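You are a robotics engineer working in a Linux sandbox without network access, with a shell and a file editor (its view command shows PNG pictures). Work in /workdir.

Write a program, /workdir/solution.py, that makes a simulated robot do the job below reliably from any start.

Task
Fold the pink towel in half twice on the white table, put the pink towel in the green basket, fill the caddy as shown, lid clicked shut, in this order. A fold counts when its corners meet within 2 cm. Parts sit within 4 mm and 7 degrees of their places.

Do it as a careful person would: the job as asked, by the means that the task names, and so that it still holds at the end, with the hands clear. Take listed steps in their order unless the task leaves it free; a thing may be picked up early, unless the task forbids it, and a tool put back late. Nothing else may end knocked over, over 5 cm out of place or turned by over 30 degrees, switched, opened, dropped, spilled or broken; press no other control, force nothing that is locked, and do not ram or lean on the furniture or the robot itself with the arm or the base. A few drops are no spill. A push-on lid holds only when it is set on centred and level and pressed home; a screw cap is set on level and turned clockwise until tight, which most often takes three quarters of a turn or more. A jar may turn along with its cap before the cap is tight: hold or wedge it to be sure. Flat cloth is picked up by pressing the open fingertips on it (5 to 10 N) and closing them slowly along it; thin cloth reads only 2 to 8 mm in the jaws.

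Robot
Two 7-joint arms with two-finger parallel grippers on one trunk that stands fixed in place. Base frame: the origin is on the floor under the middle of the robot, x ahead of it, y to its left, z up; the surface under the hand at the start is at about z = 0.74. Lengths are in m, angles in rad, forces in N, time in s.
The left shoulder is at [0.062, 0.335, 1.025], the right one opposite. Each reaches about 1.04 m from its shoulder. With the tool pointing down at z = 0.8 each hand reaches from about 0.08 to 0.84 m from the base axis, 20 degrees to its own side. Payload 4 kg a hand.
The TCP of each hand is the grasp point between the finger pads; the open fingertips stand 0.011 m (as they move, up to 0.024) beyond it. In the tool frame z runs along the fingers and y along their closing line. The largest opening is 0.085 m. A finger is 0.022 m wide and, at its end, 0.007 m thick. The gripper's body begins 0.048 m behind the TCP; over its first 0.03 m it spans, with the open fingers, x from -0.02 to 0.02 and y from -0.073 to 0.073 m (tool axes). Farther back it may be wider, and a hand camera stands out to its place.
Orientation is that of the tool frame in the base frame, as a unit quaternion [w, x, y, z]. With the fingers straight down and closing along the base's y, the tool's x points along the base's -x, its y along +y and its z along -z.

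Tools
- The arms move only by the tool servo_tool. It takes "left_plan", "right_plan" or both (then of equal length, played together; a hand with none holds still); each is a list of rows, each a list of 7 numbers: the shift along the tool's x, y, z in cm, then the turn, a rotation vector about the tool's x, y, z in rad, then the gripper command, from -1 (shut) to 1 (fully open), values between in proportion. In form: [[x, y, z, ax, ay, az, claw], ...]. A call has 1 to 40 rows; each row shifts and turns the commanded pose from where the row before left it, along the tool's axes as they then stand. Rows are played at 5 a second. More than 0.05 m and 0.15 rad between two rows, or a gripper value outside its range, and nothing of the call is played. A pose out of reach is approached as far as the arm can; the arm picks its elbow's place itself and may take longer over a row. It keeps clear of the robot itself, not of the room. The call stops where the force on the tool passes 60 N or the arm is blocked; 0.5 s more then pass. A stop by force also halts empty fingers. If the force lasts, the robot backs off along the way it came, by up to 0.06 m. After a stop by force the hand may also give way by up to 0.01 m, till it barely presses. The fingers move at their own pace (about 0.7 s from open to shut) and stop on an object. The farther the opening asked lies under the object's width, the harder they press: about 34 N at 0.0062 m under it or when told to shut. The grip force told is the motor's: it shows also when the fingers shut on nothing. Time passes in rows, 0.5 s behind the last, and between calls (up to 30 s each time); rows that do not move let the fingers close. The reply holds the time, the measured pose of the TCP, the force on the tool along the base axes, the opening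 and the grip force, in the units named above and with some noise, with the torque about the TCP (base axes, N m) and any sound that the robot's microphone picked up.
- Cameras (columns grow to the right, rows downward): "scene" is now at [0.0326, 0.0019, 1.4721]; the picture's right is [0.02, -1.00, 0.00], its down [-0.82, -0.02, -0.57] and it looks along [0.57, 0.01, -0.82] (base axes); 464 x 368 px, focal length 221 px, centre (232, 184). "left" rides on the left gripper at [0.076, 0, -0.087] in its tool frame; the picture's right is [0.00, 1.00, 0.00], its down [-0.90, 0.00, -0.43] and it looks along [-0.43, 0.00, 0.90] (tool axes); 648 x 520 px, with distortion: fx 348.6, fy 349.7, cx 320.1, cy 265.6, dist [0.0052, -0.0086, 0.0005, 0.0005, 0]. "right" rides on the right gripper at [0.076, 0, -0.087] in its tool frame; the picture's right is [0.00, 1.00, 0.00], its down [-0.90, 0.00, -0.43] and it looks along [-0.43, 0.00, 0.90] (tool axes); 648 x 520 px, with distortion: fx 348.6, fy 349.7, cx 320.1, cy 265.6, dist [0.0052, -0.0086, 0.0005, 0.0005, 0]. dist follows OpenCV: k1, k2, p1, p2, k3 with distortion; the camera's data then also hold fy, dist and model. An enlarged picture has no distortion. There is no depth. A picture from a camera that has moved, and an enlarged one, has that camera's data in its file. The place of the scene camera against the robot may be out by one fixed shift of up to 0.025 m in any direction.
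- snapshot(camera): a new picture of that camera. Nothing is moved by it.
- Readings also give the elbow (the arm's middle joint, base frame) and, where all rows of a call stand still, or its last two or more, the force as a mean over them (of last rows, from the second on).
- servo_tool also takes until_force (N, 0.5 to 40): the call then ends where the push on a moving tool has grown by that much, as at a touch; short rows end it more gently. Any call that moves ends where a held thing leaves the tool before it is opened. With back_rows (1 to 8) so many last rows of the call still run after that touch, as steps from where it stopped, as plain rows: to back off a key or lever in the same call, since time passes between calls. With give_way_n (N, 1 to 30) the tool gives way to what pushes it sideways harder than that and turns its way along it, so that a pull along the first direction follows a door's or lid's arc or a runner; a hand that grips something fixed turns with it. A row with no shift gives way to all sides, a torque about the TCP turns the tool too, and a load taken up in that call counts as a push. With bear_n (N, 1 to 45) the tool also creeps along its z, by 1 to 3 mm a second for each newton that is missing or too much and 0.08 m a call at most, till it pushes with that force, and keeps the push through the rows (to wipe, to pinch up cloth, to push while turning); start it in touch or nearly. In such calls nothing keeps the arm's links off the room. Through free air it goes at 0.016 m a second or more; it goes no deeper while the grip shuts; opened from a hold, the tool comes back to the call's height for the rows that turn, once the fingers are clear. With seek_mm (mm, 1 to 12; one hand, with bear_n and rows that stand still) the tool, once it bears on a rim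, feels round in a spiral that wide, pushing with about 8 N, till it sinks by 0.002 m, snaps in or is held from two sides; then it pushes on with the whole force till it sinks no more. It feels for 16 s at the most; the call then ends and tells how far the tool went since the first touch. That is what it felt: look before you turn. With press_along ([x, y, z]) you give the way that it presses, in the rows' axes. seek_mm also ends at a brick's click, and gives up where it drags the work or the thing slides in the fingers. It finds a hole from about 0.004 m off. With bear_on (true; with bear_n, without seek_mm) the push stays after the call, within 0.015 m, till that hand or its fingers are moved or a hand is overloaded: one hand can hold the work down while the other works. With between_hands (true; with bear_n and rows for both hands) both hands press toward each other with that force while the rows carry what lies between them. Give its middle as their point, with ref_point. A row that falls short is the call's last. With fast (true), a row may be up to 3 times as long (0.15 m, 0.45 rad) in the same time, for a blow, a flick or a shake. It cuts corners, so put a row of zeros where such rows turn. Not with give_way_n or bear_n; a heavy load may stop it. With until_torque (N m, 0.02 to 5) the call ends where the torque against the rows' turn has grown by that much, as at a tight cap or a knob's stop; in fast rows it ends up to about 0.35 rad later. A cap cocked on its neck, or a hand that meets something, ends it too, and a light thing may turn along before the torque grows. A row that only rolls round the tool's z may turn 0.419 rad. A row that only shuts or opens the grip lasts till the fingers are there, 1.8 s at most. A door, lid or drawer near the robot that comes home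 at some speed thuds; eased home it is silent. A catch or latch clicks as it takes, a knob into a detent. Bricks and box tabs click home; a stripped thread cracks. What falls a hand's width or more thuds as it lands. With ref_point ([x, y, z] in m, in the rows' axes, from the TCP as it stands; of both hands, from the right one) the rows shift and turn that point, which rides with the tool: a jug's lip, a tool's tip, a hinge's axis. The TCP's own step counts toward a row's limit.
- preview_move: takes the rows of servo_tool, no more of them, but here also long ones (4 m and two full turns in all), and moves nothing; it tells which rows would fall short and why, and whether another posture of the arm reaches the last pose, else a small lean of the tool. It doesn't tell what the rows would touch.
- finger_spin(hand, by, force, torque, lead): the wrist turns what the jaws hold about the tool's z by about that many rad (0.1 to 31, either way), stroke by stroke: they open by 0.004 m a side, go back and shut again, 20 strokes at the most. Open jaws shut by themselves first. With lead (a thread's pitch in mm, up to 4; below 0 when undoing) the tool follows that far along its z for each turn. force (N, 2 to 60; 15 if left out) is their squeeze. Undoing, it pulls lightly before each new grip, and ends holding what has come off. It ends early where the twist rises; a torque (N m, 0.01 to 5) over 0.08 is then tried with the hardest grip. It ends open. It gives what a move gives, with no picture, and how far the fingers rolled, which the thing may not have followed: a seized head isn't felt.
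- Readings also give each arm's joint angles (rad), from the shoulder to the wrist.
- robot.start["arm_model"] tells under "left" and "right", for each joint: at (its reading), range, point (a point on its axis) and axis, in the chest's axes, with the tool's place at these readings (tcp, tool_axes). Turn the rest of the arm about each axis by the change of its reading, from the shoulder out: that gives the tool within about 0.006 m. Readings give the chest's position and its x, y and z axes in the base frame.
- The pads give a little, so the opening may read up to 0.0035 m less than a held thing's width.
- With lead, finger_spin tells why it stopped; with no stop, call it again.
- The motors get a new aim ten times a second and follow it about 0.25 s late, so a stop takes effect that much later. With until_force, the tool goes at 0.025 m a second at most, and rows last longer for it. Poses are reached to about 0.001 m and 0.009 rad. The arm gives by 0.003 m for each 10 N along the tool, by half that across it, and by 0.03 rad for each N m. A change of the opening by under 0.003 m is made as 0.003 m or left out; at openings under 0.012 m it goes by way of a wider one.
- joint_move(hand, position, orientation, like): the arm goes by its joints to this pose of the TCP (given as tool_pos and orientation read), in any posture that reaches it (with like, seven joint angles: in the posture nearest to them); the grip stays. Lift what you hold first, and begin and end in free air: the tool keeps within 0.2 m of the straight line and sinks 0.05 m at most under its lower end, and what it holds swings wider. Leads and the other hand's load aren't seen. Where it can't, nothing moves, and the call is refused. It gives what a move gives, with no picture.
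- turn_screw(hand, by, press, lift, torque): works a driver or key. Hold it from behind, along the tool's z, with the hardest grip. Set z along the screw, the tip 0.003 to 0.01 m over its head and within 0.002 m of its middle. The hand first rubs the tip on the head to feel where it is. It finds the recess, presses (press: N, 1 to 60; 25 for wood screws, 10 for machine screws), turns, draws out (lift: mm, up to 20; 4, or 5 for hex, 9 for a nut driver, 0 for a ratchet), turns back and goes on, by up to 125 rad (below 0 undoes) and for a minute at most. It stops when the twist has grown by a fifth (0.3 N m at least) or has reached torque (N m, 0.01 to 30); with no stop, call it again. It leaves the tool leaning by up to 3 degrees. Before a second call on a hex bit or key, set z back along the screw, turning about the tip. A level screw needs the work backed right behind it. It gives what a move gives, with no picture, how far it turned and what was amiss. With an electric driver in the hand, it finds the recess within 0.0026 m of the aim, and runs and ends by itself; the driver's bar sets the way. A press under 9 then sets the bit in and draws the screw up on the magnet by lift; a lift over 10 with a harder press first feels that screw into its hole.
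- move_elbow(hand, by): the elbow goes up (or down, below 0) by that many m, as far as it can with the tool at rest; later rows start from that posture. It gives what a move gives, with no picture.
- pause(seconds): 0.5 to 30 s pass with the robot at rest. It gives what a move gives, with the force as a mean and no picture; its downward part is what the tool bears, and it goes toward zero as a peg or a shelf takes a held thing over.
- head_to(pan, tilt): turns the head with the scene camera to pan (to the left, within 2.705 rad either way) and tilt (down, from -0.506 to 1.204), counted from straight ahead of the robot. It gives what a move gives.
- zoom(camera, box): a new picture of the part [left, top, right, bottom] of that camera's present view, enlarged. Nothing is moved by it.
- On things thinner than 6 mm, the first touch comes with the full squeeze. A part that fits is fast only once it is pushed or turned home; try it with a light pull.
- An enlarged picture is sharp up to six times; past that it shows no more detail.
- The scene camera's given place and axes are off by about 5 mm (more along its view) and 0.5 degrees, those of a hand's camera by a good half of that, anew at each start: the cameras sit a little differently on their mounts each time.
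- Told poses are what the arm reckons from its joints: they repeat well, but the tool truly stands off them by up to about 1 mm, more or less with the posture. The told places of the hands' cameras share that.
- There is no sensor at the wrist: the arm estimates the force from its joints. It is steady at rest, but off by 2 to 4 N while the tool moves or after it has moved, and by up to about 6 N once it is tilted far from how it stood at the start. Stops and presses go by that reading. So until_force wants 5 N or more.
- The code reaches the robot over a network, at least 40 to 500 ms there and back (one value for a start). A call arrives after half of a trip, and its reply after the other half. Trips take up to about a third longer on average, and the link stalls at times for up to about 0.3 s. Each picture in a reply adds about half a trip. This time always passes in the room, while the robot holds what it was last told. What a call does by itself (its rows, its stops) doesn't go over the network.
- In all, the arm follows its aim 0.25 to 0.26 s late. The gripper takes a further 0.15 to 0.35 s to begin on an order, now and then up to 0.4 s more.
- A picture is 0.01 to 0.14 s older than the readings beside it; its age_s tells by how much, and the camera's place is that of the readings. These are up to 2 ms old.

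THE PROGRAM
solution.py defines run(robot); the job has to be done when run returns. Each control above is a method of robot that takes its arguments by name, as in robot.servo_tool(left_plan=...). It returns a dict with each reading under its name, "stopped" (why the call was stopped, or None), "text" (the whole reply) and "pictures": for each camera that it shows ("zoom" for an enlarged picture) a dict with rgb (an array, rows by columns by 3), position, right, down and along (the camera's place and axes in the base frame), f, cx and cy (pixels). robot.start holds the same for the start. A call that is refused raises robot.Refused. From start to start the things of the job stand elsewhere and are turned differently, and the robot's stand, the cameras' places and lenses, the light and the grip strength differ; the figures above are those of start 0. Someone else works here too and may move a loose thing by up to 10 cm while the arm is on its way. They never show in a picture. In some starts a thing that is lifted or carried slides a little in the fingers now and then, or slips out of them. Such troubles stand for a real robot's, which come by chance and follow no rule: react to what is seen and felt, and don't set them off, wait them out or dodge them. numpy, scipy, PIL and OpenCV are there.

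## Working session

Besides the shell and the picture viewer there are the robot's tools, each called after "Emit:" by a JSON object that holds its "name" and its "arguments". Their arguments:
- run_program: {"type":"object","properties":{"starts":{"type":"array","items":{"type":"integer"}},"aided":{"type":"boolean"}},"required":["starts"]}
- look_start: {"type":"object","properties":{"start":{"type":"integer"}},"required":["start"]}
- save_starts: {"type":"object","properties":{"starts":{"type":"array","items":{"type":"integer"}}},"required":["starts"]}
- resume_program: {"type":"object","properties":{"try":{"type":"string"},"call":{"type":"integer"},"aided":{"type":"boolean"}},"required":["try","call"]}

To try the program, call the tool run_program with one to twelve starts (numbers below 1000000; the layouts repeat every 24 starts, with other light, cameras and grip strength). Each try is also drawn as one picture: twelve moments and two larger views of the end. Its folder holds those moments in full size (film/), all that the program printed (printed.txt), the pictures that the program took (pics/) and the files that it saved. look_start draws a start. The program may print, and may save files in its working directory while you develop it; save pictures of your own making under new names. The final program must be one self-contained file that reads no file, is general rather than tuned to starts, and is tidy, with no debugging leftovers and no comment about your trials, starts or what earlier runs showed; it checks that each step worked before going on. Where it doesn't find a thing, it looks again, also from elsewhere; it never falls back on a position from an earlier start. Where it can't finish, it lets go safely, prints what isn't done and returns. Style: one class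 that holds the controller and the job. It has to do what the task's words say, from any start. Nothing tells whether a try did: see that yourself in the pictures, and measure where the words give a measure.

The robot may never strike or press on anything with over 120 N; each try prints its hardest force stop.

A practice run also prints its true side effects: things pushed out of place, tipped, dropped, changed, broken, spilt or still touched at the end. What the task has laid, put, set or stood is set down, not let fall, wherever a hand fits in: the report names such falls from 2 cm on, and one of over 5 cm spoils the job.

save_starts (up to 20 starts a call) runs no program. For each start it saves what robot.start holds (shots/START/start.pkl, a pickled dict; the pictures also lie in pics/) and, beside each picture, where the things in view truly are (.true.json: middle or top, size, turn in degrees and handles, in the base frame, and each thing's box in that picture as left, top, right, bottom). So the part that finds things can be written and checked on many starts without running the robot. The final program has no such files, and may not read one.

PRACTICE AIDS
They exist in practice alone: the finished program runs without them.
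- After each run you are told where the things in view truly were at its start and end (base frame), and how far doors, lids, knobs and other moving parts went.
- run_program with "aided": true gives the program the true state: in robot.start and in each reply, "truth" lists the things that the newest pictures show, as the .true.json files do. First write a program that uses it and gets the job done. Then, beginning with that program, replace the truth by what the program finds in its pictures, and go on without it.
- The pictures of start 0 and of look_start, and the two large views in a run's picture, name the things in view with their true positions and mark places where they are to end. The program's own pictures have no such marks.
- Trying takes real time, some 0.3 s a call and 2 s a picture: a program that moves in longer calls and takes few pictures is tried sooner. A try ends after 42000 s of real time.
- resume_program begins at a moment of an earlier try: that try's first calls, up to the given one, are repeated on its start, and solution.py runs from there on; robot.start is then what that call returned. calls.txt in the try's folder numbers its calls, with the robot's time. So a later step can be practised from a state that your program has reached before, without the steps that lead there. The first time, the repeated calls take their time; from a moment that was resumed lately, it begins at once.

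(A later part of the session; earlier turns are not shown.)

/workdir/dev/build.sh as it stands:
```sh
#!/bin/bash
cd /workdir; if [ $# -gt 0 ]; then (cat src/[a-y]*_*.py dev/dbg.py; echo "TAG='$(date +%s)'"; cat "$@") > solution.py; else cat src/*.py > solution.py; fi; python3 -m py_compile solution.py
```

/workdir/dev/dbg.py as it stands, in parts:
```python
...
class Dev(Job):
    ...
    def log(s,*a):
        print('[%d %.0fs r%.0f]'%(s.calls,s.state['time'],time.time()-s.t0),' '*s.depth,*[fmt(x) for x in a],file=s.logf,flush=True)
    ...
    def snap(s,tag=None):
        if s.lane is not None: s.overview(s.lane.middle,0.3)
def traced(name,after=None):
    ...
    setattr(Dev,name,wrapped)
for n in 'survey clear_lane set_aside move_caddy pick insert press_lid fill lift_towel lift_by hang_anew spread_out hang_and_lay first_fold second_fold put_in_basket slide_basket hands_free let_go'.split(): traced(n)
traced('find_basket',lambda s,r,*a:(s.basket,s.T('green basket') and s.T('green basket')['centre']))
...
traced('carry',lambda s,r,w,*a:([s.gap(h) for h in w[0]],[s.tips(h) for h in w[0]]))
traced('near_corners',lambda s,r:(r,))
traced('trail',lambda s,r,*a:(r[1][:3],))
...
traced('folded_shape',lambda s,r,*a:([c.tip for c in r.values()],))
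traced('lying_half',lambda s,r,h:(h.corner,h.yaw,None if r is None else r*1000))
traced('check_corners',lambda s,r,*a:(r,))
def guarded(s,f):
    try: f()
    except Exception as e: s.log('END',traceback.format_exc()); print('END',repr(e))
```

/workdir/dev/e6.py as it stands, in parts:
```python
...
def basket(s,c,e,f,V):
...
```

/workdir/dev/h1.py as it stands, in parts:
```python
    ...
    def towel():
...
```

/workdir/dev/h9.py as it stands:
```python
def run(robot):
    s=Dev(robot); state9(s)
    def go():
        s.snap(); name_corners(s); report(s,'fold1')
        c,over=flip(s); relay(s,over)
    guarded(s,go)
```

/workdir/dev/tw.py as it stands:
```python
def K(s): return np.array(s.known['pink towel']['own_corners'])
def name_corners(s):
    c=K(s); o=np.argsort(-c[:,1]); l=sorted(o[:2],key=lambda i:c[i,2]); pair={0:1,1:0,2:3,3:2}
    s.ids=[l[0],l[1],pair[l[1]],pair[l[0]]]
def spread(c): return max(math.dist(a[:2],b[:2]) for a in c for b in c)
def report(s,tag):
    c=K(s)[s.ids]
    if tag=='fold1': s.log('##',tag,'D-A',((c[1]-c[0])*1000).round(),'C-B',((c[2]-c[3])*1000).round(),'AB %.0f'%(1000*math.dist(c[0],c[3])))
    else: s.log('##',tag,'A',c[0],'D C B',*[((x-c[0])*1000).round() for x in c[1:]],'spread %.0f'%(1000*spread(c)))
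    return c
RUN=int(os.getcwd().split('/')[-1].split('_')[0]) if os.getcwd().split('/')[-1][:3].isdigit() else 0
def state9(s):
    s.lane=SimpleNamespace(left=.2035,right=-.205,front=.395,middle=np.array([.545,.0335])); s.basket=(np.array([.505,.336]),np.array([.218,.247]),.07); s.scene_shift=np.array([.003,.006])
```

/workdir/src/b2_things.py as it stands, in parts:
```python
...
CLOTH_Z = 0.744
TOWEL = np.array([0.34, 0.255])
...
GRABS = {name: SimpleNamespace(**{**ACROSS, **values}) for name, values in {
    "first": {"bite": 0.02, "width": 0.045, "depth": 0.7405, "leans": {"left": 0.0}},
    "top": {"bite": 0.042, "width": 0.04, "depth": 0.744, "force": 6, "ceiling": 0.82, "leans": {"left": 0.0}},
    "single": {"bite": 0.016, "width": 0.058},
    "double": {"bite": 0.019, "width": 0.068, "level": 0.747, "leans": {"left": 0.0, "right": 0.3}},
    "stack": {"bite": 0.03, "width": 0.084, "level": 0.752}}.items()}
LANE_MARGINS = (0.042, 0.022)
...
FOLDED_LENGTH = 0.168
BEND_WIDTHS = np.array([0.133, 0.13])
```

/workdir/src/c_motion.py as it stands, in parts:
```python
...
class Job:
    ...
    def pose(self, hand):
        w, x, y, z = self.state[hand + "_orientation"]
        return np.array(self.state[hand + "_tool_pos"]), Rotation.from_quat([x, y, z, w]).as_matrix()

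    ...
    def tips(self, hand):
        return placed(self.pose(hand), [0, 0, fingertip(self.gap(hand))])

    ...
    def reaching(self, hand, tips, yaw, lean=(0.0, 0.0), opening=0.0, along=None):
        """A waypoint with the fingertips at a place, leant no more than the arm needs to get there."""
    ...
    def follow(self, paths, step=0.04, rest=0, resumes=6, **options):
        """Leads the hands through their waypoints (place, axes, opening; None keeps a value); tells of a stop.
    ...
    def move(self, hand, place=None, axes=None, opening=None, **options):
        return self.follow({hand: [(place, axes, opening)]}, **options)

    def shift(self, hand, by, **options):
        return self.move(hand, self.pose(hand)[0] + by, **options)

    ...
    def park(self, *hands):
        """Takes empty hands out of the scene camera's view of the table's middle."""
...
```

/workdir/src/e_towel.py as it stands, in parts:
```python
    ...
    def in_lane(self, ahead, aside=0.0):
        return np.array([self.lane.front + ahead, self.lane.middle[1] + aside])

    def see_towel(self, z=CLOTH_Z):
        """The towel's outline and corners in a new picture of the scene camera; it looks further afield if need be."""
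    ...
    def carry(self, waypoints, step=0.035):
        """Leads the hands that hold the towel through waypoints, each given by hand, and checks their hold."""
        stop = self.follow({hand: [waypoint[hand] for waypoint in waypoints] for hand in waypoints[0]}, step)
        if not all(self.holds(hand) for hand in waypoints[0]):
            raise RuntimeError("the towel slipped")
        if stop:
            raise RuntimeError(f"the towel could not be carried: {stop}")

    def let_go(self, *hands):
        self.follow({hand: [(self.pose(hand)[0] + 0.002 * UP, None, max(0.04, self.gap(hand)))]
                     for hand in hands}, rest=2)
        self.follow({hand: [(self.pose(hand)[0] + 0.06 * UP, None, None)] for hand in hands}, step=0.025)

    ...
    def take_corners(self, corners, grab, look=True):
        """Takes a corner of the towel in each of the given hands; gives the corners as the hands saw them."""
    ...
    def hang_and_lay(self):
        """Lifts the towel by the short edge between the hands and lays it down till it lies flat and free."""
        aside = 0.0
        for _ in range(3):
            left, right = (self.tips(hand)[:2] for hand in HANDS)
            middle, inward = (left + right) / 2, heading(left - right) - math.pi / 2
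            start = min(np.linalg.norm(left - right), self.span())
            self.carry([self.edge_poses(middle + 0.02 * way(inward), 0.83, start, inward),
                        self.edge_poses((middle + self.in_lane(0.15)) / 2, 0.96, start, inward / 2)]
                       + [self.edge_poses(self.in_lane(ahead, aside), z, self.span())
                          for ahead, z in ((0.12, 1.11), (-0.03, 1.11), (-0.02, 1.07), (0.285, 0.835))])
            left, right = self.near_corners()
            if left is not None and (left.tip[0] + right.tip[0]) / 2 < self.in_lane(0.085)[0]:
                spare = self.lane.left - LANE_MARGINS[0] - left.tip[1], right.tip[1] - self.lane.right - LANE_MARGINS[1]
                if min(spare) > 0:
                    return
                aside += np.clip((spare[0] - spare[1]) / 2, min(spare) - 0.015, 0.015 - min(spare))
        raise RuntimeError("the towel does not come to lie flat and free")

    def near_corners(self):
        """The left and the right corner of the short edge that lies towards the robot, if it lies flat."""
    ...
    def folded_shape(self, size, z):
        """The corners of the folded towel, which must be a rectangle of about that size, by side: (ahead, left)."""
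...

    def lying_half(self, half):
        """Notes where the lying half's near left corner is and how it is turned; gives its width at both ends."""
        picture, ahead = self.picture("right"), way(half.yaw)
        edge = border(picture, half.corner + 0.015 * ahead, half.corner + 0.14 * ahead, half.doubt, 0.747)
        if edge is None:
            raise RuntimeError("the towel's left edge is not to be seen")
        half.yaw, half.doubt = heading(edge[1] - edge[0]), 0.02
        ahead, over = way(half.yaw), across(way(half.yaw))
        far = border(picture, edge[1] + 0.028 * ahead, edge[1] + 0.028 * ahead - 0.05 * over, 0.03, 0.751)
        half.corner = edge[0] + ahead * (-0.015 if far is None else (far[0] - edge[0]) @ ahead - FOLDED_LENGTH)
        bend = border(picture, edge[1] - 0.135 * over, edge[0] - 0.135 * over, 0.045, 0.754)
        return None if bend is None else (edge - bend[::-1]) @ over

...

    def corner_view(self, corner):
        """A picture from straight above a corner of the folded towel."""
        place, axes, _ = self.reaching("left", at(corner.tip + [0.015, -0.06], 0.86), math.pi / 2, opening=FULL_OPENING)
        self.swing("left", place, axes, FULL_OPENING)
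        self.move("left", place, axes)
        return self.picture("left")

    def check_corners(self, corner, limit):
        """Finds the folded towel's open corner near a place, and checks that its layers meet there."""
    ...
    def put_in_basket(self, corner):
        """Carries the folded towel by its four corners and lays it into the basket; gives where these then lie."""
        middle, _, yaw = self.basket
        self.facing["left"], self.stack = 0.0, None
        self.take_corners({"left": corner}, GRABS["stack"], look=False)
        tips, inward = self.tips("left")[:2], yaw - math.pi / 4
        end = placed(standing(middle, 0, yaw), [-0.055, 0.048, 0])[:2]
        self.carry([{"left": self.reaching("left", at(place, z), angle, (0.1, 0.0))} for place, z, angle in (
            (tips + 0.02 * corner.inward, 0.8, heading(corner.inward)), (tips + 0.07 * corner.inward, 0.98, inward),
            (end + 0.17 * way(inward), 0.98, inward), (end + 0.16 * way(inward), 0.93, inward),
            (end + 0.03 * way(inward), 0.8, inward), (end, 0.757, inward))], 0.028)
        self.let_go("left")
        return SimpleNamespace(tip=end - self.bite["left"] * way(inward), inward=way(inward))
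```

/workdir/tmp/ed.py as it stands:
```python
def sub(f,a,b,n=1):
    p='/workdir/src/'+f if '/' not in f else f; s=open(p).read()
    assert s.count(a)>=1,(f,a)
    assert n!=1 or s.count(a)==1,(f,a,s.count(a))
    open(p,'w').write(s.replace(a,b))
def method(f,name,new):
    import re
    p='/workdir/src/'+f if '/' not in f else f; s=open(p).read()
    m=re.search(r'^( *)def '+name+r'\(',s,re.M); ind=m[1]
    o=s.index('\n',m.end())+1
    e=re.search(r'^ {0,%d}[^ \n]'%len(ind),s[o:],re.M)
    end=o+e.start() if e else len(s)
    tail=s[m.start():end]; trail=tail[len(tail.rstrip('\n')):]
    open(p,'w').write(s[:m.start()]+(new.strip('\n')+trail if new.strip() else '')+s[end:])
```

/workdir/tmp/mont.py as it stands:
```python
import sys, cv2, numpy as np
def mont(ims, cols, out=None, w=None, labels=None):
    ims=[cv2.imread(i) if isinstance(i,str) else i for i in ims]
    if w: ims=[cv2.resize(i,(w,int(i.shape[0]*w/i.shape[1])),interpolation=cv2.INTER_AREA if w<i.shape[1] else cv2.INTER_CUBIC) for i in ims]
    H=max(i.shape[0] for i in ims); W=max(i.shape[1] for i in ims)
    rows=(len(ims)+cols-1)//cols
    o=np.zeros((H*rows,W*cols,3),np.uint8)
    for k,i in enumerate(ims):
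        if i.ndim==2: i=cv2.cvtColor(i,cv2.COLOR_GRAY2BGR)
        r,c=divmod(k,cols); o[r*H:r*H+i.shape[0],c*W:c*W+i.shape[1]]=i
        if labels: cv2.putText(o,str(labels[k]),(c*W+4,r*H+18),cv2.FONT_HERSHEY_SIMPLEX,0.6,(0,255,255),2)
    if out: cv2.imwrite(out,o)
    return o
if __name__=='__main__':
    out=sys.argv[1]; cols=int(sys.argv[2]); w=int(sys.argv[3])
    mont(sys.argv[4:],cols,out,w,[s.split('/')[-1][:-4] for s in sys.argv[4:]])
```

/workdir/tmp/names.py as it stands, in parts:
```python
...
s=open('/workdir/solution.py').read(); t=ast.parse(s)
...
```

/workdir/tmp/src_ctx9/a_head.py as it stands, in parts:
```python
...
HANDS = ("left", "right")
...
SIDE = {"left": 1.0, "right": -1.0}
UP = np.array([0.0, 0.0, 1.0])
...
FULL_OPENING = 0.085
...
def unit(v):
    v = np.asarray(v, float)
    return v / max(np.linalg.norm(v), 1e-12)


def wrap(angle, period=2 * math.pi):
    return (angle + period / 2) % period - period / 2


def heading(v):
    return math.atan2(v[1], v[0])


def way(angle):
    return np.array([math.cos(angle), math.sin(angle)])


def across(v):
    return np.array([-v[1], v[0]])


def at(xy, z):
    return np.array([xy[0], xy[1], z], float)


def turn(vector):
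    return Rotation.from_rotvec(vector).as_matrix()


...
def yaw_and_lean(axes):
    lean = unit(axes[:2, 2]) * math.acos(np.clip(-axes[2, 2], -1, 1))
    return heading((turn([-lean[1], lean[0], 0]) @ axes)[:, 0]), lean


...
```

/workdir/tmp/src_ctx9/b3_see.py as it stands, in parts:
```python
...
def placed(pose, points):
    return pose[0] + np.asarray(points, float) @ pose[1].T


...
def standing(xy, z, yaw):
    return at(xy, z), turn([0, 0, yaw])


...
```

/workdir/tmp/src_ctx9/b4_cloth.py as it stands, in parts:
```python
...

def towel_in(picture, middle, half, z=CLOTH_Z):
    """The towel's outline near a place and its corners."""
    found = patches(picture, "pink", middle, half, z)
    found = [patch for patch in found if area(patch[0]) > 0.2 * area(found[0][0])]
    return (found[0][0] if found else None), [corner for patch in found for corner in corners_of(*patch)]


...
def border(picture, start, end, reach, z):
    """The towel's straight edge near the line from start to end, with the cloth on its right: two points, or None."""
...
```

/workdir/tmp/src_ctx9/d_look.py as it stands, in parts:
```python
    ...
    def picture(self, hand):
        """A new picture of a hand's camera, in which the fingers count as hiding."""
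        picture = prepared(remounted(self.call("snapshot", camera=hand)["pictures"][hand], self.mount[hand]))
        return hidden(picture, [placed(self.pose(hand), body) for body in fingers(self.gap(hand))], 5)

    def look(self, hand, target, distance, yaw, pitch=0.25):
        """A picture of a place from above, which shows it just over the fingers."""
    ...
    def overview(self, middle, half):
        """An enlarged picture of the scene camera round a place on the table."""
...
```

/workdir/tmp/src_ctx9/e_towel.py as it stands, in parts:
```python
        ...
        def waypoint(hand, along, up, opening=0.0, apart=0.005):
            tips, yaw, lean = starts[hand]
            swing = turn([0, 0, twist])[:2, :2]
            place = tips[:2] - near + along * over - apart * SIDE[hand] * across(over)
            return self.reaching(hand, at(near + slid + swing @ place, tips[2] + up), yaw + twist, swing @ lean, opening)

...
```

View /workdir/tmp/m.png

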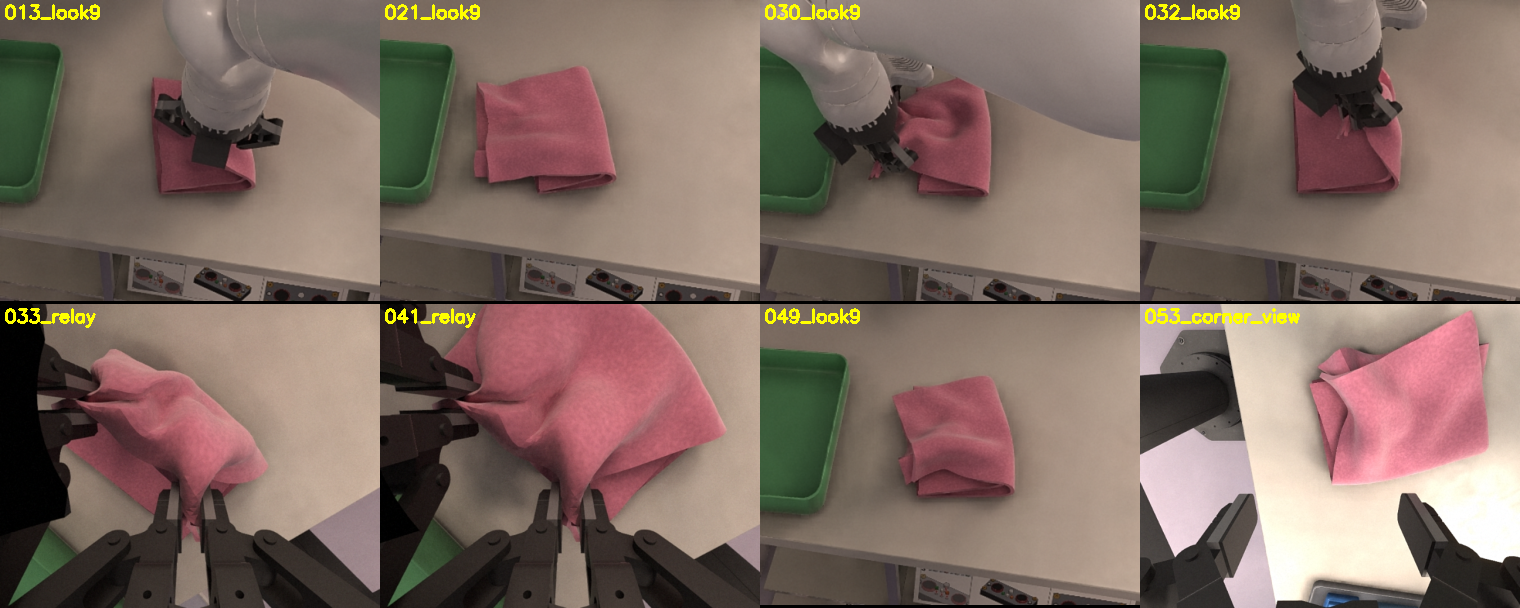

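```bash
cd /workdir
cat > dev/ov.py <<'E'
def look9(s,tag):
    s.overview(s.lane.middle,0.22); return report(s,tag)
def frame(s,tag,yaw):
    c=K(s)[s.ids]; R=turn([0,0,-yaw])[:2,:2]
    s.log('##   framed',tag,'D C B',*[(R@(x-c[0])[:2]*1000).round() for x in c[1:]],'top-hand',(R@(c[2:,:2].mean(0)-s.handR)*1000).round())
def flip(s,rho=1.13,end=0.16,apart=0.012,top=0.85,zend=0.764,zs=0.76,fwd=0.09,o1=0.016,bite=0.019,dx=-0.015):
    shape = s.folded_shape(TOWEL * [0.5, 1], CLOTH_Z + 0.004)
    s.facing = {"left": math.pi, "right": 0.0}
    seen=s.take_corners({hand: shape[SIDE[hand], -1] for hand in HANDS}, SimpleNamespace(**{**vars(GRABS["double"]),'bite':bite}))
    st = {hand: (s.tips(hand)[:2], *yaw_and_lean(s.pose(hand)[1])) for hand in HANDS}
    m0=(st['left'][0]+st['right'][0])/2; y0=heading(st['left'][0]-st['right'][0]); span=math.dist(st['left'][0],st['right'][0])
    m1=s.in_lane(0.26,-0.06)
    def W(t,along,z,share=1,opening=0.,ap=0.):
        yaw=y0+t*(rho-y0); ahead=way(yaw); m=m0+t*(m1-m0)+along*across(ahead)+dx*share*ahead
        return {h:s.reaching(h,at(m+SIDE[h]*(span+apart*t+ap)/2*ahead,z),st[h][1]+yaw-y0+SIDE[h]*math.pi/4*share,
                             (st[h][2]+t*(0.3*ahead-st[h][2]) if h=='right' else -0.1*t*ahead),opening) for h in HANDS}
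    s.carry([W(t,a,z,k) for t,a,z,k in ((0,0,.77,0),(.35,0,.81,0),(.7,0,.835,0),(1,-.01,top,.2),(1,.05,top,.6),(1,.1,.82,1))],0.025)
    c=look9(s,'mid'); s.log('## edge',(c[0][:2]-m1)@across(way(rho)))
    s.carry([W(1,end-.02,.79),W(1,end,zend)],0.02)
    s.follow({h:[w] for h,w in W(1,end+.001,zend,1,o1).items()},rest=2)
    path=[W(1,end+fwd/2,zs,1,.025,.01),W(1,end+fwd,zs+.003,1,.03,.03),W(1,end+fwd,.82,1,.03,.06),W(1,end+fwd-.04,.9,1,.03,.2)]
    s.follow({h:[w[h] for w in path] for h in HANDS},step=0.015)
    s.park(*HANDS)
    return look9(s,'flipped'),across(way(rho))
def relay(s,over,bite=0.026,width=0.076,back=0.06,zl=0.825,zr=0.772,apart=0.012,off=(0.031,-0.026)):
    c=K(s)[s.ids]; ahead=-across(over)
    outline,corners=s.see_towel(0.747); s.log('## corners',*[k.tip for k in corners])
    pick=lambda d:max(corners,key=lambda k:k.tip@d)
    near,far=pick(2*over-ahead),pick(2*over+ahead)
    ahead=unit(far.tip-near.tip); over=across(ahead); near.inward=unit(ahead-over); far.inward=unit(-ahead-over)
    far.tip=far.tip-0.005*far.inward; s.log('## near',near.tip,'C',c[2],'B',c[3],'len',math.dist(near.tip,far.tip))
    s.facing={"left": math.pi, "right": 0.0}
    s.take_corners({'left':far,'right':near},SimpleNamespace(**{**vars(GRABS['double']),'bite':bite,'width':width,'leans':{'left':0.1,'right':0.2}}),look=False)
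    st={h:(s.tips(h)[:2],*yaw_and_lean(s.pose(h)[1])) for h in HANDS}; y0=heading(ahead); span=math.dist(st['left'][0],st['right'][0])
    look9(s,'regrabbed')
    def P(xy,z,yaw,ap=apart):
        R=turn([0,0,yaw-y0])[:2,:2]
        return {h:s.reaching(h,at(xy+(span+ap)*way(yaw)*(h=='left'),z),st[h][1]+yaw-y0,R@st[h][2]) for h in HANDS}
    c=K(s)[s.ids]; goal=c[:2,:2].mean(0)+off[0]*ahead+off[1]*over; t=st['right'][0]; yaw=y0
    s.carry([P(t,.775,y0,0),P(t+.3*(goal-t),zl-.01,y0),P(goal-back*over,zl,y0)],0.02)
    for z,b in ((0.80,0.025),(zr,0.)):
        c=look9(s,'back'); low=c[:2,:2].mean(0)
        edges=[border(p,low+0.02*ahead,low+0.15*ahead,0.03,0.747) for p in (s.overview(s.lane.middle,0.22),s.picture('left'))]; s.picture('right')
        s.log('## edges',*[e is not None and heading(e[1]-e[0]) for e in edges],'y0',y0)
        if z==0.80 and edges[1] is not None: yaw=heading(edges[1][1]-edges[1][0])
        goal=low+off[0]*way(yaw)+off[1]*across(way(yaw))
        s.carry([P(goal-b*across(way(yaw)),z,yaw)],0.012)
    look9(s,'placed'); s.picture('right'); s.handR=s.tips('right')[:2]; frame(s,'placed',yaw)
    s.let_go(*HANDS); s.follow({h:[(s.pose(h)[0]+at(SIDE[h]*0.07*way(yaw),0.06),None,None)] for h in HANDS}); s.park(*HANDS)
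    c=look9(s,'released'); frame(s,'released',yaw); s.corner_view(SimpleNamespace(tip=c[0][:2]+[0.02,0.07])); return c,yaw
E
dev/build.sh dev/tw.py dev/ov.py dev/h9.py && python3 tmp/names.py
cat > tmp/r.sh <<'E'
#!/bin/bash
for d in runs/$1_*; do echo == $d; grep -E "##|!!|> |END${2:+|$2}" $d/log.txt | grep -v seen_anew | cut -c1-${W:-190}; done
E
chmod +x tmp/r.sh
```

```text
undefined set()
unknown attrs set()
unused {'on_plane', 'TAG', 'RUN'} {'work'}
```

Emit:
{"name": "resume_program", "arguments": {"try": "026_start9", "call": 92, "aided": true}}

```text
start 9: the program ran to its end; ended at 331 s after 52 calls; force stops 0; side effects: none; picture: runs/049_start9/film.png
truly, at the start (base frame, m): pink towel middle [0.523, -0.013, 0.76], its own corners [[0.555, -0.006, 0.743], [0.455, 0.068, 0.746], [0.465, -0.153, 0.743], [0.629, -0.038, 0.806]], 37% lying open; white table top [0.78, -0.31, 0.74], turned -90.0 degrees; green basket top [0.505, 0.333, 0.744], turned -86.0 degrees; wash caddy middle [0.641, -0.076, 0.758], turned -145.0 degrees; blue soap dish middle [0.481, -0.28, 0.754], turned -103.0 degrees; yellow soap middle [0.456, -0.39, 0.757], turned -103.0 degrees; red tooth mug middle [0.676, -0.297, 0.788], turned -130.0 degrees; toothpaste tube middle [0.674, -0.391, 0.806], turned -39.0 degrees; wooden comb middle [0.6, -0.425, 0.819], turned -103.0 degrees; orange toothbrush middle [0.649, -0.452, 0.833], turned -103.0 degrees; soap dish lid middle [0.578, -0.294, 0.755], turned 168.0 degrees; grey toiletries tray middle [0.561, -0.355, 0.762], turned -103.0 degrees; green basket middle [0.505, 0.333, 0.76], turned -86.0 degrees
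truly, at the end (base frame, m): pink towel middle [0.533, 0.024, 0.758], its own corners [[0.444, -0.019, 0.767], [0.449, -0.021, 0.749], [0.449, -0.017, 0.743], [0.453, -0.03, 0.767]], 24% lying open; white table top [0.78, -0.31, 0.74], turned -90.0 degrees; green basket top [0.505, 0.333, 0.744], turned -86.0 degrees; wash caddy middle [0.466, -0.698, 0.758], turned -90.0 degrees; blue soap dish middle [0.481, -0.28, 0.754], turned -103.0 degrees; yellow soap middle [0.456, -0.39, 0.757], turned -103.0 degrees; red tooth mug middle [0.676, -0.297, 0.788], turned -130.0 degrees; toothpaste tube middle [0.674, -0.391, 0.806], turned -39.0 degrees; wooden comb middle [0.6, -0.425, 0.819], turned -103.0 degrees; orange toothbrush middle [0.649, -0.452, 0.833], turned -103.0 degrees; soap dish lid middle [0.578, -0.294, 0.755], turned 168.0 degrees; green basket middle [0.505, 0.333, 0.76], turned -86.0 degrees; grey toiletries tray middle [0.561, -0.355, 0.762], turned -103.0 degrees; wash caddy leaflet middle [0.92, -0.036, 0.873], turned -88.0 degrees
```

```bash
cd /workdir && tmp/r.sh 049 'gather'; R=runs/049_start9/my; L=($(ls $R/*look9.png)); H=($(ls $R/*relay.png)); python3 tmp/mont.py tmp/m.png 4 380 ${L[0]} ${L[1]} ${L[2]} ${L[3]} ${H[2]} ${H[3]} ${L[-1]} $R/*corner_view.png
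```

```text
== runs/049_start9
[2 225s r2]  ## fold1 D-A [0 -6 8] C-B [-7 9 12] AB 259
[11 250s r119]   gather (0.0068 0.0077) ([0.6027 -0.0868 0.7398] [0.4971 -0.0886 0.7436])
[11 250s r119]  take_corners {left:<tip=[0.6269 -0.0983] inward=[-0.7725 0.635] angle=1.518 flaw=0.0003135> right:<tip=[0.4673 -0.1076] inward=[0.7749 0.6321] angle=1.407 flaw=0.001682>} gap
[13 254s r161]  ## mid A [0.479 -0.032 0.743] D C B [1 -2 6] [43 -38 102] [43 -34 70] spread 57
[13 254s r161]  ## edge 0.1568
[20 271s r248]  ## flipped A [0.447 -0.023 0.743] D C B [2 -5 5] [-59 12 3] [-49 -7 5] spread 63
[21 271s r250]  ## corners [0.3889 -0.0072] [0.4047 -0.0312] [0.5456 -0.0724] [0.6091 0.0897] [0.5349 0.1244] [0.4452 0.1322]
[21 271s r250]  ## near [0.3889 -0.0072] C [0.388 -0.011 0.746] B [0.398 -0.03 0.748] len 0.1539
[27 295s r340]   gather (0.0071 0.008) ([0.4524 0.0989 0.7409] [0.4225 0.0146 0.7439])
[27 295s r340]  take_corners {left:<tip=[0.4432 0.1368] inward=[0.3907 -0.9205] angle=1.695 flaw=0.0005132> right:<tip=[0.3889 -0.0072] inward=[0.9205 0.3907] angle=2.175 flaw=0.003132>} gap
[28 295s r344]  ## regrabbed A [0.444 -0.001 0.742] D C B [1 -6 3] [-48 -2 11] [-45 -3 6] spread 49
[30 298s r373]  ## back A [0.449 -0.017 0.743] D C B [0 -4 6] [61 -5 88] [64 -6 83] spread 64
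[33 298s r384]  ## edges 1.113 1.121 y0 1.187
[35 301s r402]  ## back A [0.449 -0.017 0.743] D C B [0 -4 6] [34 -10 67] [38 -12 63] spread 40
[38 301s r415]  ## edges 1.112 1.12 y0 1.187
[40 304s r432]  ## placed A [0.449 -0.017 0.743] D C B [0 -4 6] [10 1 39] [14 0 34] spread 15
[41 304s r437]  ##   framed placed D C B [-4 -2] [5 -9] [6 -13] top-hand [-27 16]
[48 319s r480]  ## released A [0.449 -0.017 0.743] D C B [0 -4 6] [-5 -2 24] [4 -13 24] spread 14
[48 319s r480]  ##   framed released D C B [-4 -2] [-4 4] [-10 -9] top-hand [-40 24]
```

View /workdir/tmp/m.png

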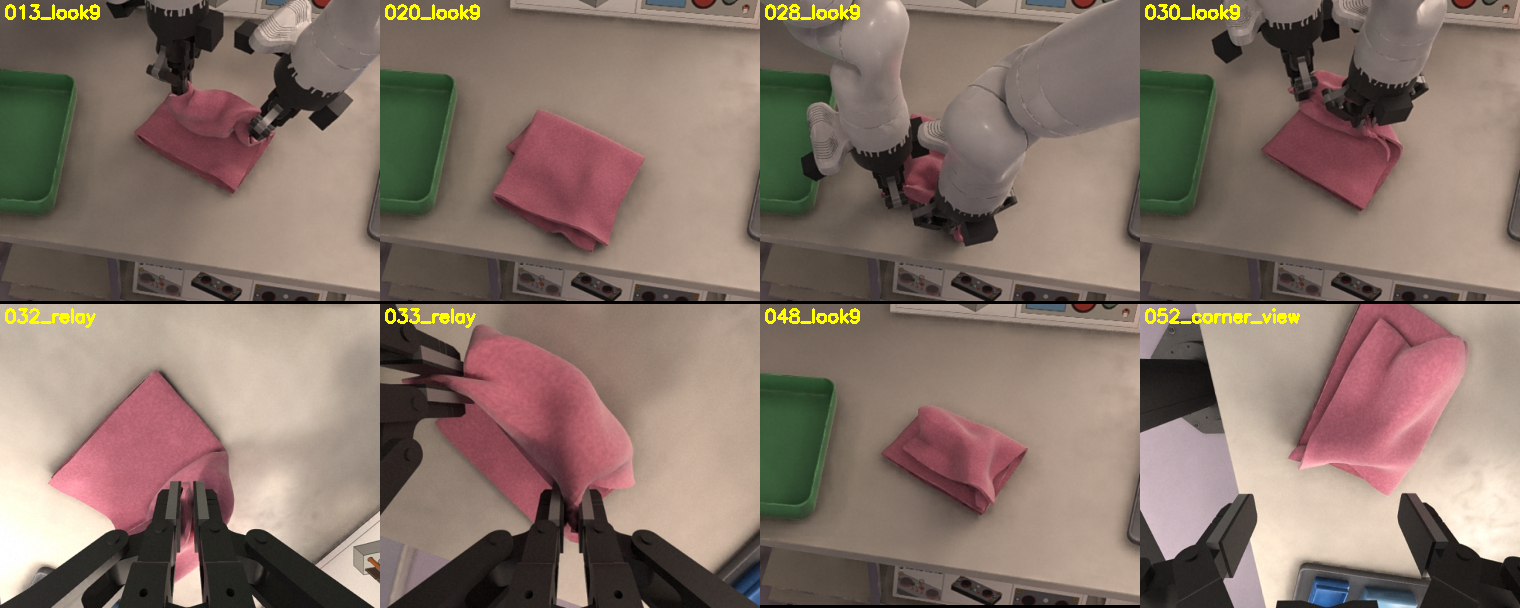

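```bash
cd /workdir && cp -r src tmp/src_ctx10
python3 - <<'E'
exec(open('tmp/ed.py').read())
import re
p='src/e_towel.py'; t=open(p).read()
a=t.index('    def lying_half(self'); b=t.index('    def corner_view(self')
t=t[:a]+'''    def throw_over(self):
        """Lifts the right half, swings the towel round and throws that half over, so far that its edge lies on the table.

        On the way the hands turn their jaws across the bend; at the end the opening fingers stroke the edge out.
        """
        def waypoints(round_, along, z, share=1.0, opening=0.0, apart=0.0):
            yaw = first_yaw + round_ * (THROW_YAW - first_yaw)
            middle = (left + right) / 2 + round_ * (self.in_lane(0.27, -0.06) - (left + right) / 2)
            middle = middle + along * across(way(yaw)) - 0.015 * share * way(yaw)
            half = (math.dist(left, right) + 0.012 * round_ + apart) / 2 * way(yaw)
            return {hand: self.reaching(hand, at(middle + SIDE[hand] * half, z),
                                        facing + yaw - first_yaw + SIDE[hand] * share * math.pi / 4,
                                        lean + round_ * ((0.1 - 0.2 * SIDE[hand]) * way(yaw) - lean), opening)
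                    for hand, (facing, lean) in starts.items()}

        shape = self.folded_shape(TOWEL * [0.5, 1], CLOTH_Z + 0.004)
        self.facing = {"left": math.pi, "right": 0.0}
        self.take_corners({hand: shape[SIDE[hand], -1] for hand in HANDS}, GRABS["double"])
        left, right = (self.tips(hand)[:2] for hand in HANDS)
        first_yaw, starts = heading(left - right), {hand: yaw_and_lean(self.pose(hand)[1]) for hand in HANDS}
        self.carry([waypoints(0, 0, 0.77, 0), waypoints(0.35, 0, 0.81, 0), waypoints(0.7, 0, 0.835, 0),
                    waypoints(1, -0.01, 0.85, 0.2), waypoints(1, 0.05, 0.85, 0.6), waypoints(1, 0.1, 0.82),
                    waypoints(1, 0.145, 0.79), waypoints(1, 0.165, 0.764)], 0.025)
        self.follow({hand: [waypoint] for hand, waypoint in waypoints(1, 0.166, 0.764, 1, 0.016).items()}, rest=2)
        path = [waypoints(1, 0.21, 0.76, 1, 0.025, 0.01), waypoints(1, 0.255, 0.763, 1, 0.03, 0.03),
                waypoints(1, 0.255, 0.82, 1, 0.03, 0.06), waypoints(1, 0.215, 0.9, 1, 0.03, 0.2)]
        self.follow({hand: [waypoint[hand] for waypoint in path] for hand in HANDS}, step=0.015)

    def thrown_corners(self):
        """The corners of the half that was thrown over, by hand."""
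        self.park(*HANDS)
        outline, inward = self.see_towel(CLOTH_Z + 0.003)[0], THROW_YAW - math.pi / 2
        for _ in range(2):
            corners = {hand: outermost(outline, way(inward - SIDE[hand] * math.pi / 4)) for hand in HANDS}
            edge = corners["left"].tip - corners["right"].tip
            inward += np.clip(wrap(heading(edge) - math.pi / 2 - inward), -0.3, 0.3)
        if abs(np.linalg.norm(edge) - FOLDED_LENGTH + 0.008) > 0.025 or np.ptp(outline @ way(inward)) < 0.15:
            raise RuntimeError("the half that was thrown over does not lie flat")
        return corners

    def second_fold(self):
        """Throws the right half over, takes its corners anew the right way up, and lays them onto the other two.

        Gives the corner in which the towel's four corners lie.
        """
        def waypoints(places, z, opening=0.0):
            swing = wrap(heading(places["left"] - places["right"]) - heading(starts["left"][0] - starts["right"][0]))
            return {hand: self.reaching(hand, at(places[hand], z), yaw + swing, lean, opening)
                    for hand, (_, yaw, lean) in starts.items()}

        def over_corner(back):
            place = corner.tip + (FLAP_INSET[0] + back) * way(inward) + FLAP_INSET[1] * across(way(inward))
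            return {"right": place, "left": place + span * across(way(inward)) - FLAP_LEAD * way(inward)}

        self.throw_over()
        corners = self.thrown_corners()
        corners["left"].tip -= 0.007 * corners["left"].inward
        self.take_corners(corners, GRABS["flap"], look=False)
        starts = {hand: (self.tips(hand)[:2], *yaw_and_lean(self.pose(hand)[1])) for hand in HANDS}
        span = math.dist(starts["left"][0], starts["right"][0]) + 0.008
        inward = heading(corners["left"].tip - corners["right"].tip) - math.pi / 2
        self.carry([waypoints({hand: starts[hand][0] + back * way(inward) for hand in HANDS}, z)
                    for back, z in ((0.0, 0.775), (0.04, 0.815), (0.115, 0.825))], 0.02)
        for path in (((0.035, 0.805),), ((0.012, 0.785), (0.0, 0.77))):
            left, corner = self.near_corners(inward, FOLDED_LENGTH, CLOTH_Z + 0.003)
            if corner is None:
                raise RuntimeError("the lower half does not lie flat")
            inward = heading(left.tip - corner.tip) - math.pi / 2
            self.carry([waypoints(over_corner(back), z) for back, z in path], 0.012)
        place, axes = self.pose("left")
        outward = at(way(inward + 0.6 * math.pi), 0)
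        self.follow({"left": [(place, axes, 0.013), (place + 0.025 * outward, axes, 0.018),
                              (place + 0.04 * outward, axes, 0.03), (place + 0.06 * (outward + UP), axes, 0.03)]}, step=0.006)
        self.let_go("right")
        self.shift("right", at(-0.07 * across(way(inward)), 0.06))
        return corner

'''+t[b:]
open(p,'w').write(t)
method(p,'near_corners','''    def near_corners(self, inward=0.0, length=TOWEL[1], z=CLOTH_Z):
        """The left and the right corner of an edge from which the cloth runs towards the heading inward, if it lies flat."""
        corners = self.see_towel(z)[1]
        left, right = (min((corner for corner in corners if abs(corner.angle - math.pi / 2) < 0.35
                            and corner.inward @ way(inward - SIDE[hand] * math.pi / 4) > 0.8),
                           key=lambda corner: corner.tip @ way(inward), default=None) for hand in HANDS)
        if left is None or right is None or abs(math.dist(left.tip, right.tip) - length) > 0.02:
            return None, None
        return left, right
''')
method(p,'corner_view','''    def corner_view(self, corner):
        """A picture from straight above a corner of the folded towel."""
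        yaw = heading(corner.inward) + 0.6
        place, axes, _ = self.reaching("left", at(corner.tip - 0.07 * way(yaw), 0.86), yaw, opening=FULL_OPENING)
        self.swing("left", place, axes, FULL_OPENING)
        self.move("left", place, axes)
        return self.picture("left")
''')
sub(p,'''self.tips("left")[:2], yaw - math.pi / 4
        end = placed(standing(middle, 0, yaw), [-0.055, 0.048, 0])[:2]''','''self.tips("left")[:2], yaw + math.pi / 4
        end = placed(standing(middle, 0, yaw), [-0.045, -0.06, 0])[:2]''')
p='src/b2_things.py'
sub(p,'''    "stack": {"bite": 0.03,''','''    "flap": {"bite": 0.022, "width": 0.07, "leans": {"left": 0.1, "right": 0.2}},
    "stack": {"bite": 0.028,''')
sub(p,'BEND_WIDTHS = np.array([0.133, 0.13])','THROW_YAW = 1.13\nFLAP_INSET = (0.024, 0.033)\nFLAP_LEAD = 0.008')
p='src/b4_cloth.py'
sub(p,'def towel_in(','''def outermost(outline, inward, depth=0.02):
    """The corner of an outline that points against the way inward, however blunt it is."""
    along, aside = outline @ inward, outline @ across(inward)
    near = (along < along.min() + depth) & (np.abs(aside - aside[along.argmin()]) < 0.05)
    return SimpleNamespace(tip=along.min() * inward + (aside[near].min() + aside[near].max()) / 2 * across(inward),
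                           inward=inward)


def towel_in(''')
p='dev/dbg.py'
sub(p,"traced('lying_half',lambda s,r,h:(h.corner,h.yaw,None if r is None else r*1000))","traced('thrown_corners',lambda s,r:(r,))")
sub(p,"traced('near_corners',lambda s,r:(r,))","traced('near_corners',lambda s,r,*a:(r,))")
sub(p,"first_fold second_fold","first_fold throw_over second_fold")
E
cat >> dev/tw.py <<'E'
def framed(s,tag,inward):
    c=K(s)[s.ids]; R=turn([0,0,-inward])[:2,:2]
    s.log('##',tag,'A',c[0],'(in,left) D C B',*[(np.append(R@(x-c[0])[:2],x[2]-c[0][2])*1000).round() for x in c[1:]],'spread %.0f'%(1000*spread(c)))
def _tc(s):
    r=Dev._tc(s); framed(s,'thrown',heading(r['right'].inward)-math.pi/4); return r
Dev._tc=Dev.thrown_corners; Dev.thrown_corners=_tc
def finish(s):
    corner=s.second_fold(); inward=heading(corner.inward)-math.pi/4
    s.park('right'); s.corner_view(corner); framed(s,'fold2',inward); s.park('left'); s.overview(corner.tip+0.06*corner.inward,0.13)
    s.log('## lower seen - A',(corner.tip-K(s)[s.ids][0][:2])*1000); return corner
def stow(s,corner):
    corner=s.check_corners(corner,0.02); corner=s.put_in_basket(corner); s.corner_view(corner); framed(s,'basket',heading(corner.inward)-math.pi/4)
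    s.look('left',at(s.basket[0],0.76),0.3,0.0)
E
cat > dev/h9.py <<'E'
def run(robot):
    s=Dev(robot); state9(s)
    def go():
        s.snap(); name_corners(s); report(s,'fold1')
        stow(s,finish(s))
    guarded(s,go)
E
dev/build.sh dev/tw.py dev/h9.py && python3 tmp/names.py
```

```text
undefined set()
unknown attrs set()
unused {'TAG', 'RUN', 'on_plane'} {'work'}
```

Emit:
{"name": "resume_program", "arguments": {"try": "026_start9", "call": 92, "aided": true}}

```text
start 9: the program ran to its end; ended at 378 s after 64 calls; force stops 0; side effects: none; picture: runs/050_start9/film.png
truly, at the start (base frame, m): pink towel middle [0.523, -0.013, 0.76], its own corners [[0.555, -0.006, 0.743], [0.455, 0.068, 0.746], [0.465, -0.153, 0.743], [0.629, -0.038, 0.806]], 37% lying open; white table top [0.78, -0.31, 0.74], turned -90.0 degrees; green basket top [0.505, 0.333, 0.744], turned -86.0 degrees; wash caddy middle [0.641, -0.076, 0.758], turned -145.0 degrees; blue soap dish middle [0.481, -0.28, 0.754], turned -103.0 degrees; yellow soap middle [0.456, -0.39, 0.757], turned -103.0 degrees; red tooth mug middle [0.676, -0.297, 0.788], turned -130.0 degrees; toothpaste tube middle [0.674, -0.391, 0.806], turned -39.0 degrees; wooden comb middle [0.6, -0.425, 0.819], turned -103.0 degrees; orange toothbrush middle [0.649, -0.452, 0.833], turned -103.0 degrees; soap dish lid middle [0.578, -0.294, 0.755], turned 168.0 degrees; grey toiletries tray middle [0.561, -0.355, 0.762], turned -103.0 degrees; green basket middle [0.505, 0.333, 0.76], turned -86.0 degrees
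truly, at the end (base frame, m): pink towel middle [0.505, 0.331, 0.765], its own corners [[0.433, 0.27, 0.782], [0.438, 0.259, 0.773], [0.432, 0.267, 0.755], [0.452, 0.261, 0.786]], 22% lying open; white table top [0.78, -0.31, 0.74], turned -90.0 degrees; green basket top [0.505, 0.333, 0.744], turned -86.0 degrees; wash caddy middle [0.466, -0.698, 0.758], turned -90.0 degrees; blue soap dish middle [0.481, -0.28, 0.754], turned -103.0 degrees; yellow soap middle [0.456, -0.39, 0.757], turned -103.0 degrees; red tooth mug middle [0.676, -0.297, 0.788], turned -130.0 degrees; toothpaste tube middle [0.674, -0.391, 0.806], turned -39.0 degrees; wooden comb middle [0.6, -0.425, 0.819], turned -103.0 degrees; orange toothbrush middle [0.649, -0.452, 0.833], turned -103.0 degrees; soap dish lid middle [0.578, -0.294, 0.755], turned 168.0 degrees; green basket middle [0.505, 0.333, 0.76], turned -86.0 degrees; grey toiletries tray middle [0.561, -0.355, 0.762], turned -103.0 degrees
```

```bash
cd /workdir; tmp/r.sh 050 'gather|near_c|thrown|check_c'; R=runs/050_start9/my; ls $R/*.png | xargs -n1 basename | tr '\n' ' '; N=($(ls $R/*near_corners.png)); C=($(ls $R/*corner_view.png)); python3 tmp/mont.py tmp/m.png 3 440 $R/*thrown_corners.png ${N[1]} ${C[0]} $R/*finish.png ${C[-1]} $R/*stow.png
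```

```text
== runs/050_start9
[2 225s r2]  ## fold1 D-A [0 -6 8] C-B [-7 9 12] AB 259
[11 251s r108]     gather (0.0077 0.0077) ([0.6036 -0.0859 0.7398] [0.4967 -0.089 0.7437])
[11 251s r108]    take_corners {left:<tip=[0.6269 -0.0983] inward=[-0.7725 0.635] angle=1.518 flaw=0.0003135> right:<tip=[0.4673 -0.1076] inward=[0.7749 0.6321] angle=1.407 flaw=0.001682>} g
[18 270s r278]   thrown_corners {left:<tip=[0.4558 0.1383] inward=[0.3416 -0.9399]> right:<tip=[0.3894 -0.0043] inward=[0.9399 0.3416]>}
[18 270s r278]   ## thrown A [0.459 -0.011 0.743] (in,left) D C B [4 -4 3] [-67 -22 3] [-50 -31 10] spread 73
[24 291s r398]    gather (0.0068 0.0083) ([0.4588 0.1147 0.7413] [0.4189 0.0111 0.7429])
[24 291s r398]   take_corners {left:<tip=[0.4534 0.1449] inward=[0.3416 -0.9399]> right:<tip=[0.3894 -0.0043] inward=[0.9399 0.3416]>} gaps (0.0068 0.0083) ([0.4588 0.1147 0.7413] [0.4189 0.
[26 294s r438]   near_corners (<tip=[0.5585 0.1317] inward=[0.0768 -0.997] angle=1.537 flaw=0.0002274> <tip=[0.452 0.0009] inward=[0.9978 0.0659] angle=1.619 flaw=0.0002206>)
[28 296s r466]   near_corners (<tip=[0.5583 0.1314] inward=[0.0817 -0.9967] angle=1.545 flaw=0.000205> <tip=[0.4516 0.0004] inward=[0.9974 0.0723] angle=1.586 flaw=0.000178>)
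[40 318s r625]  ## fold2 A [0.452 0.001 0.743] (in,left) D C B [2 -2 6] [-9 23 27] [9 10 28] spread 27
[43 326s r644]  ## lower seen - A [-0.3943 -0.6222]
[46 333s r666]  check_corners <tip=[0.4503 0.0005] inward=[0.9958 0.092]>
[52 349s r764]    gather (0.01) ([0.4833 0.0017 0.7416])
[60 368s r931]  ## basket A [0.432 0.267 0.755] (in,left) D C B [5 -8 18] [1 3 27] [20 -7 31] spread 21
002_snap.png 003_folded_shape.png 007_seen_anew.png 008_seen_anew.png 018_thrown_corners.png 026_near_corners.png 028_near_corners.png 040_corner_view.png 043_finish.png 046_corner_view.png 060_corner_view.png 064_stow.png 
```

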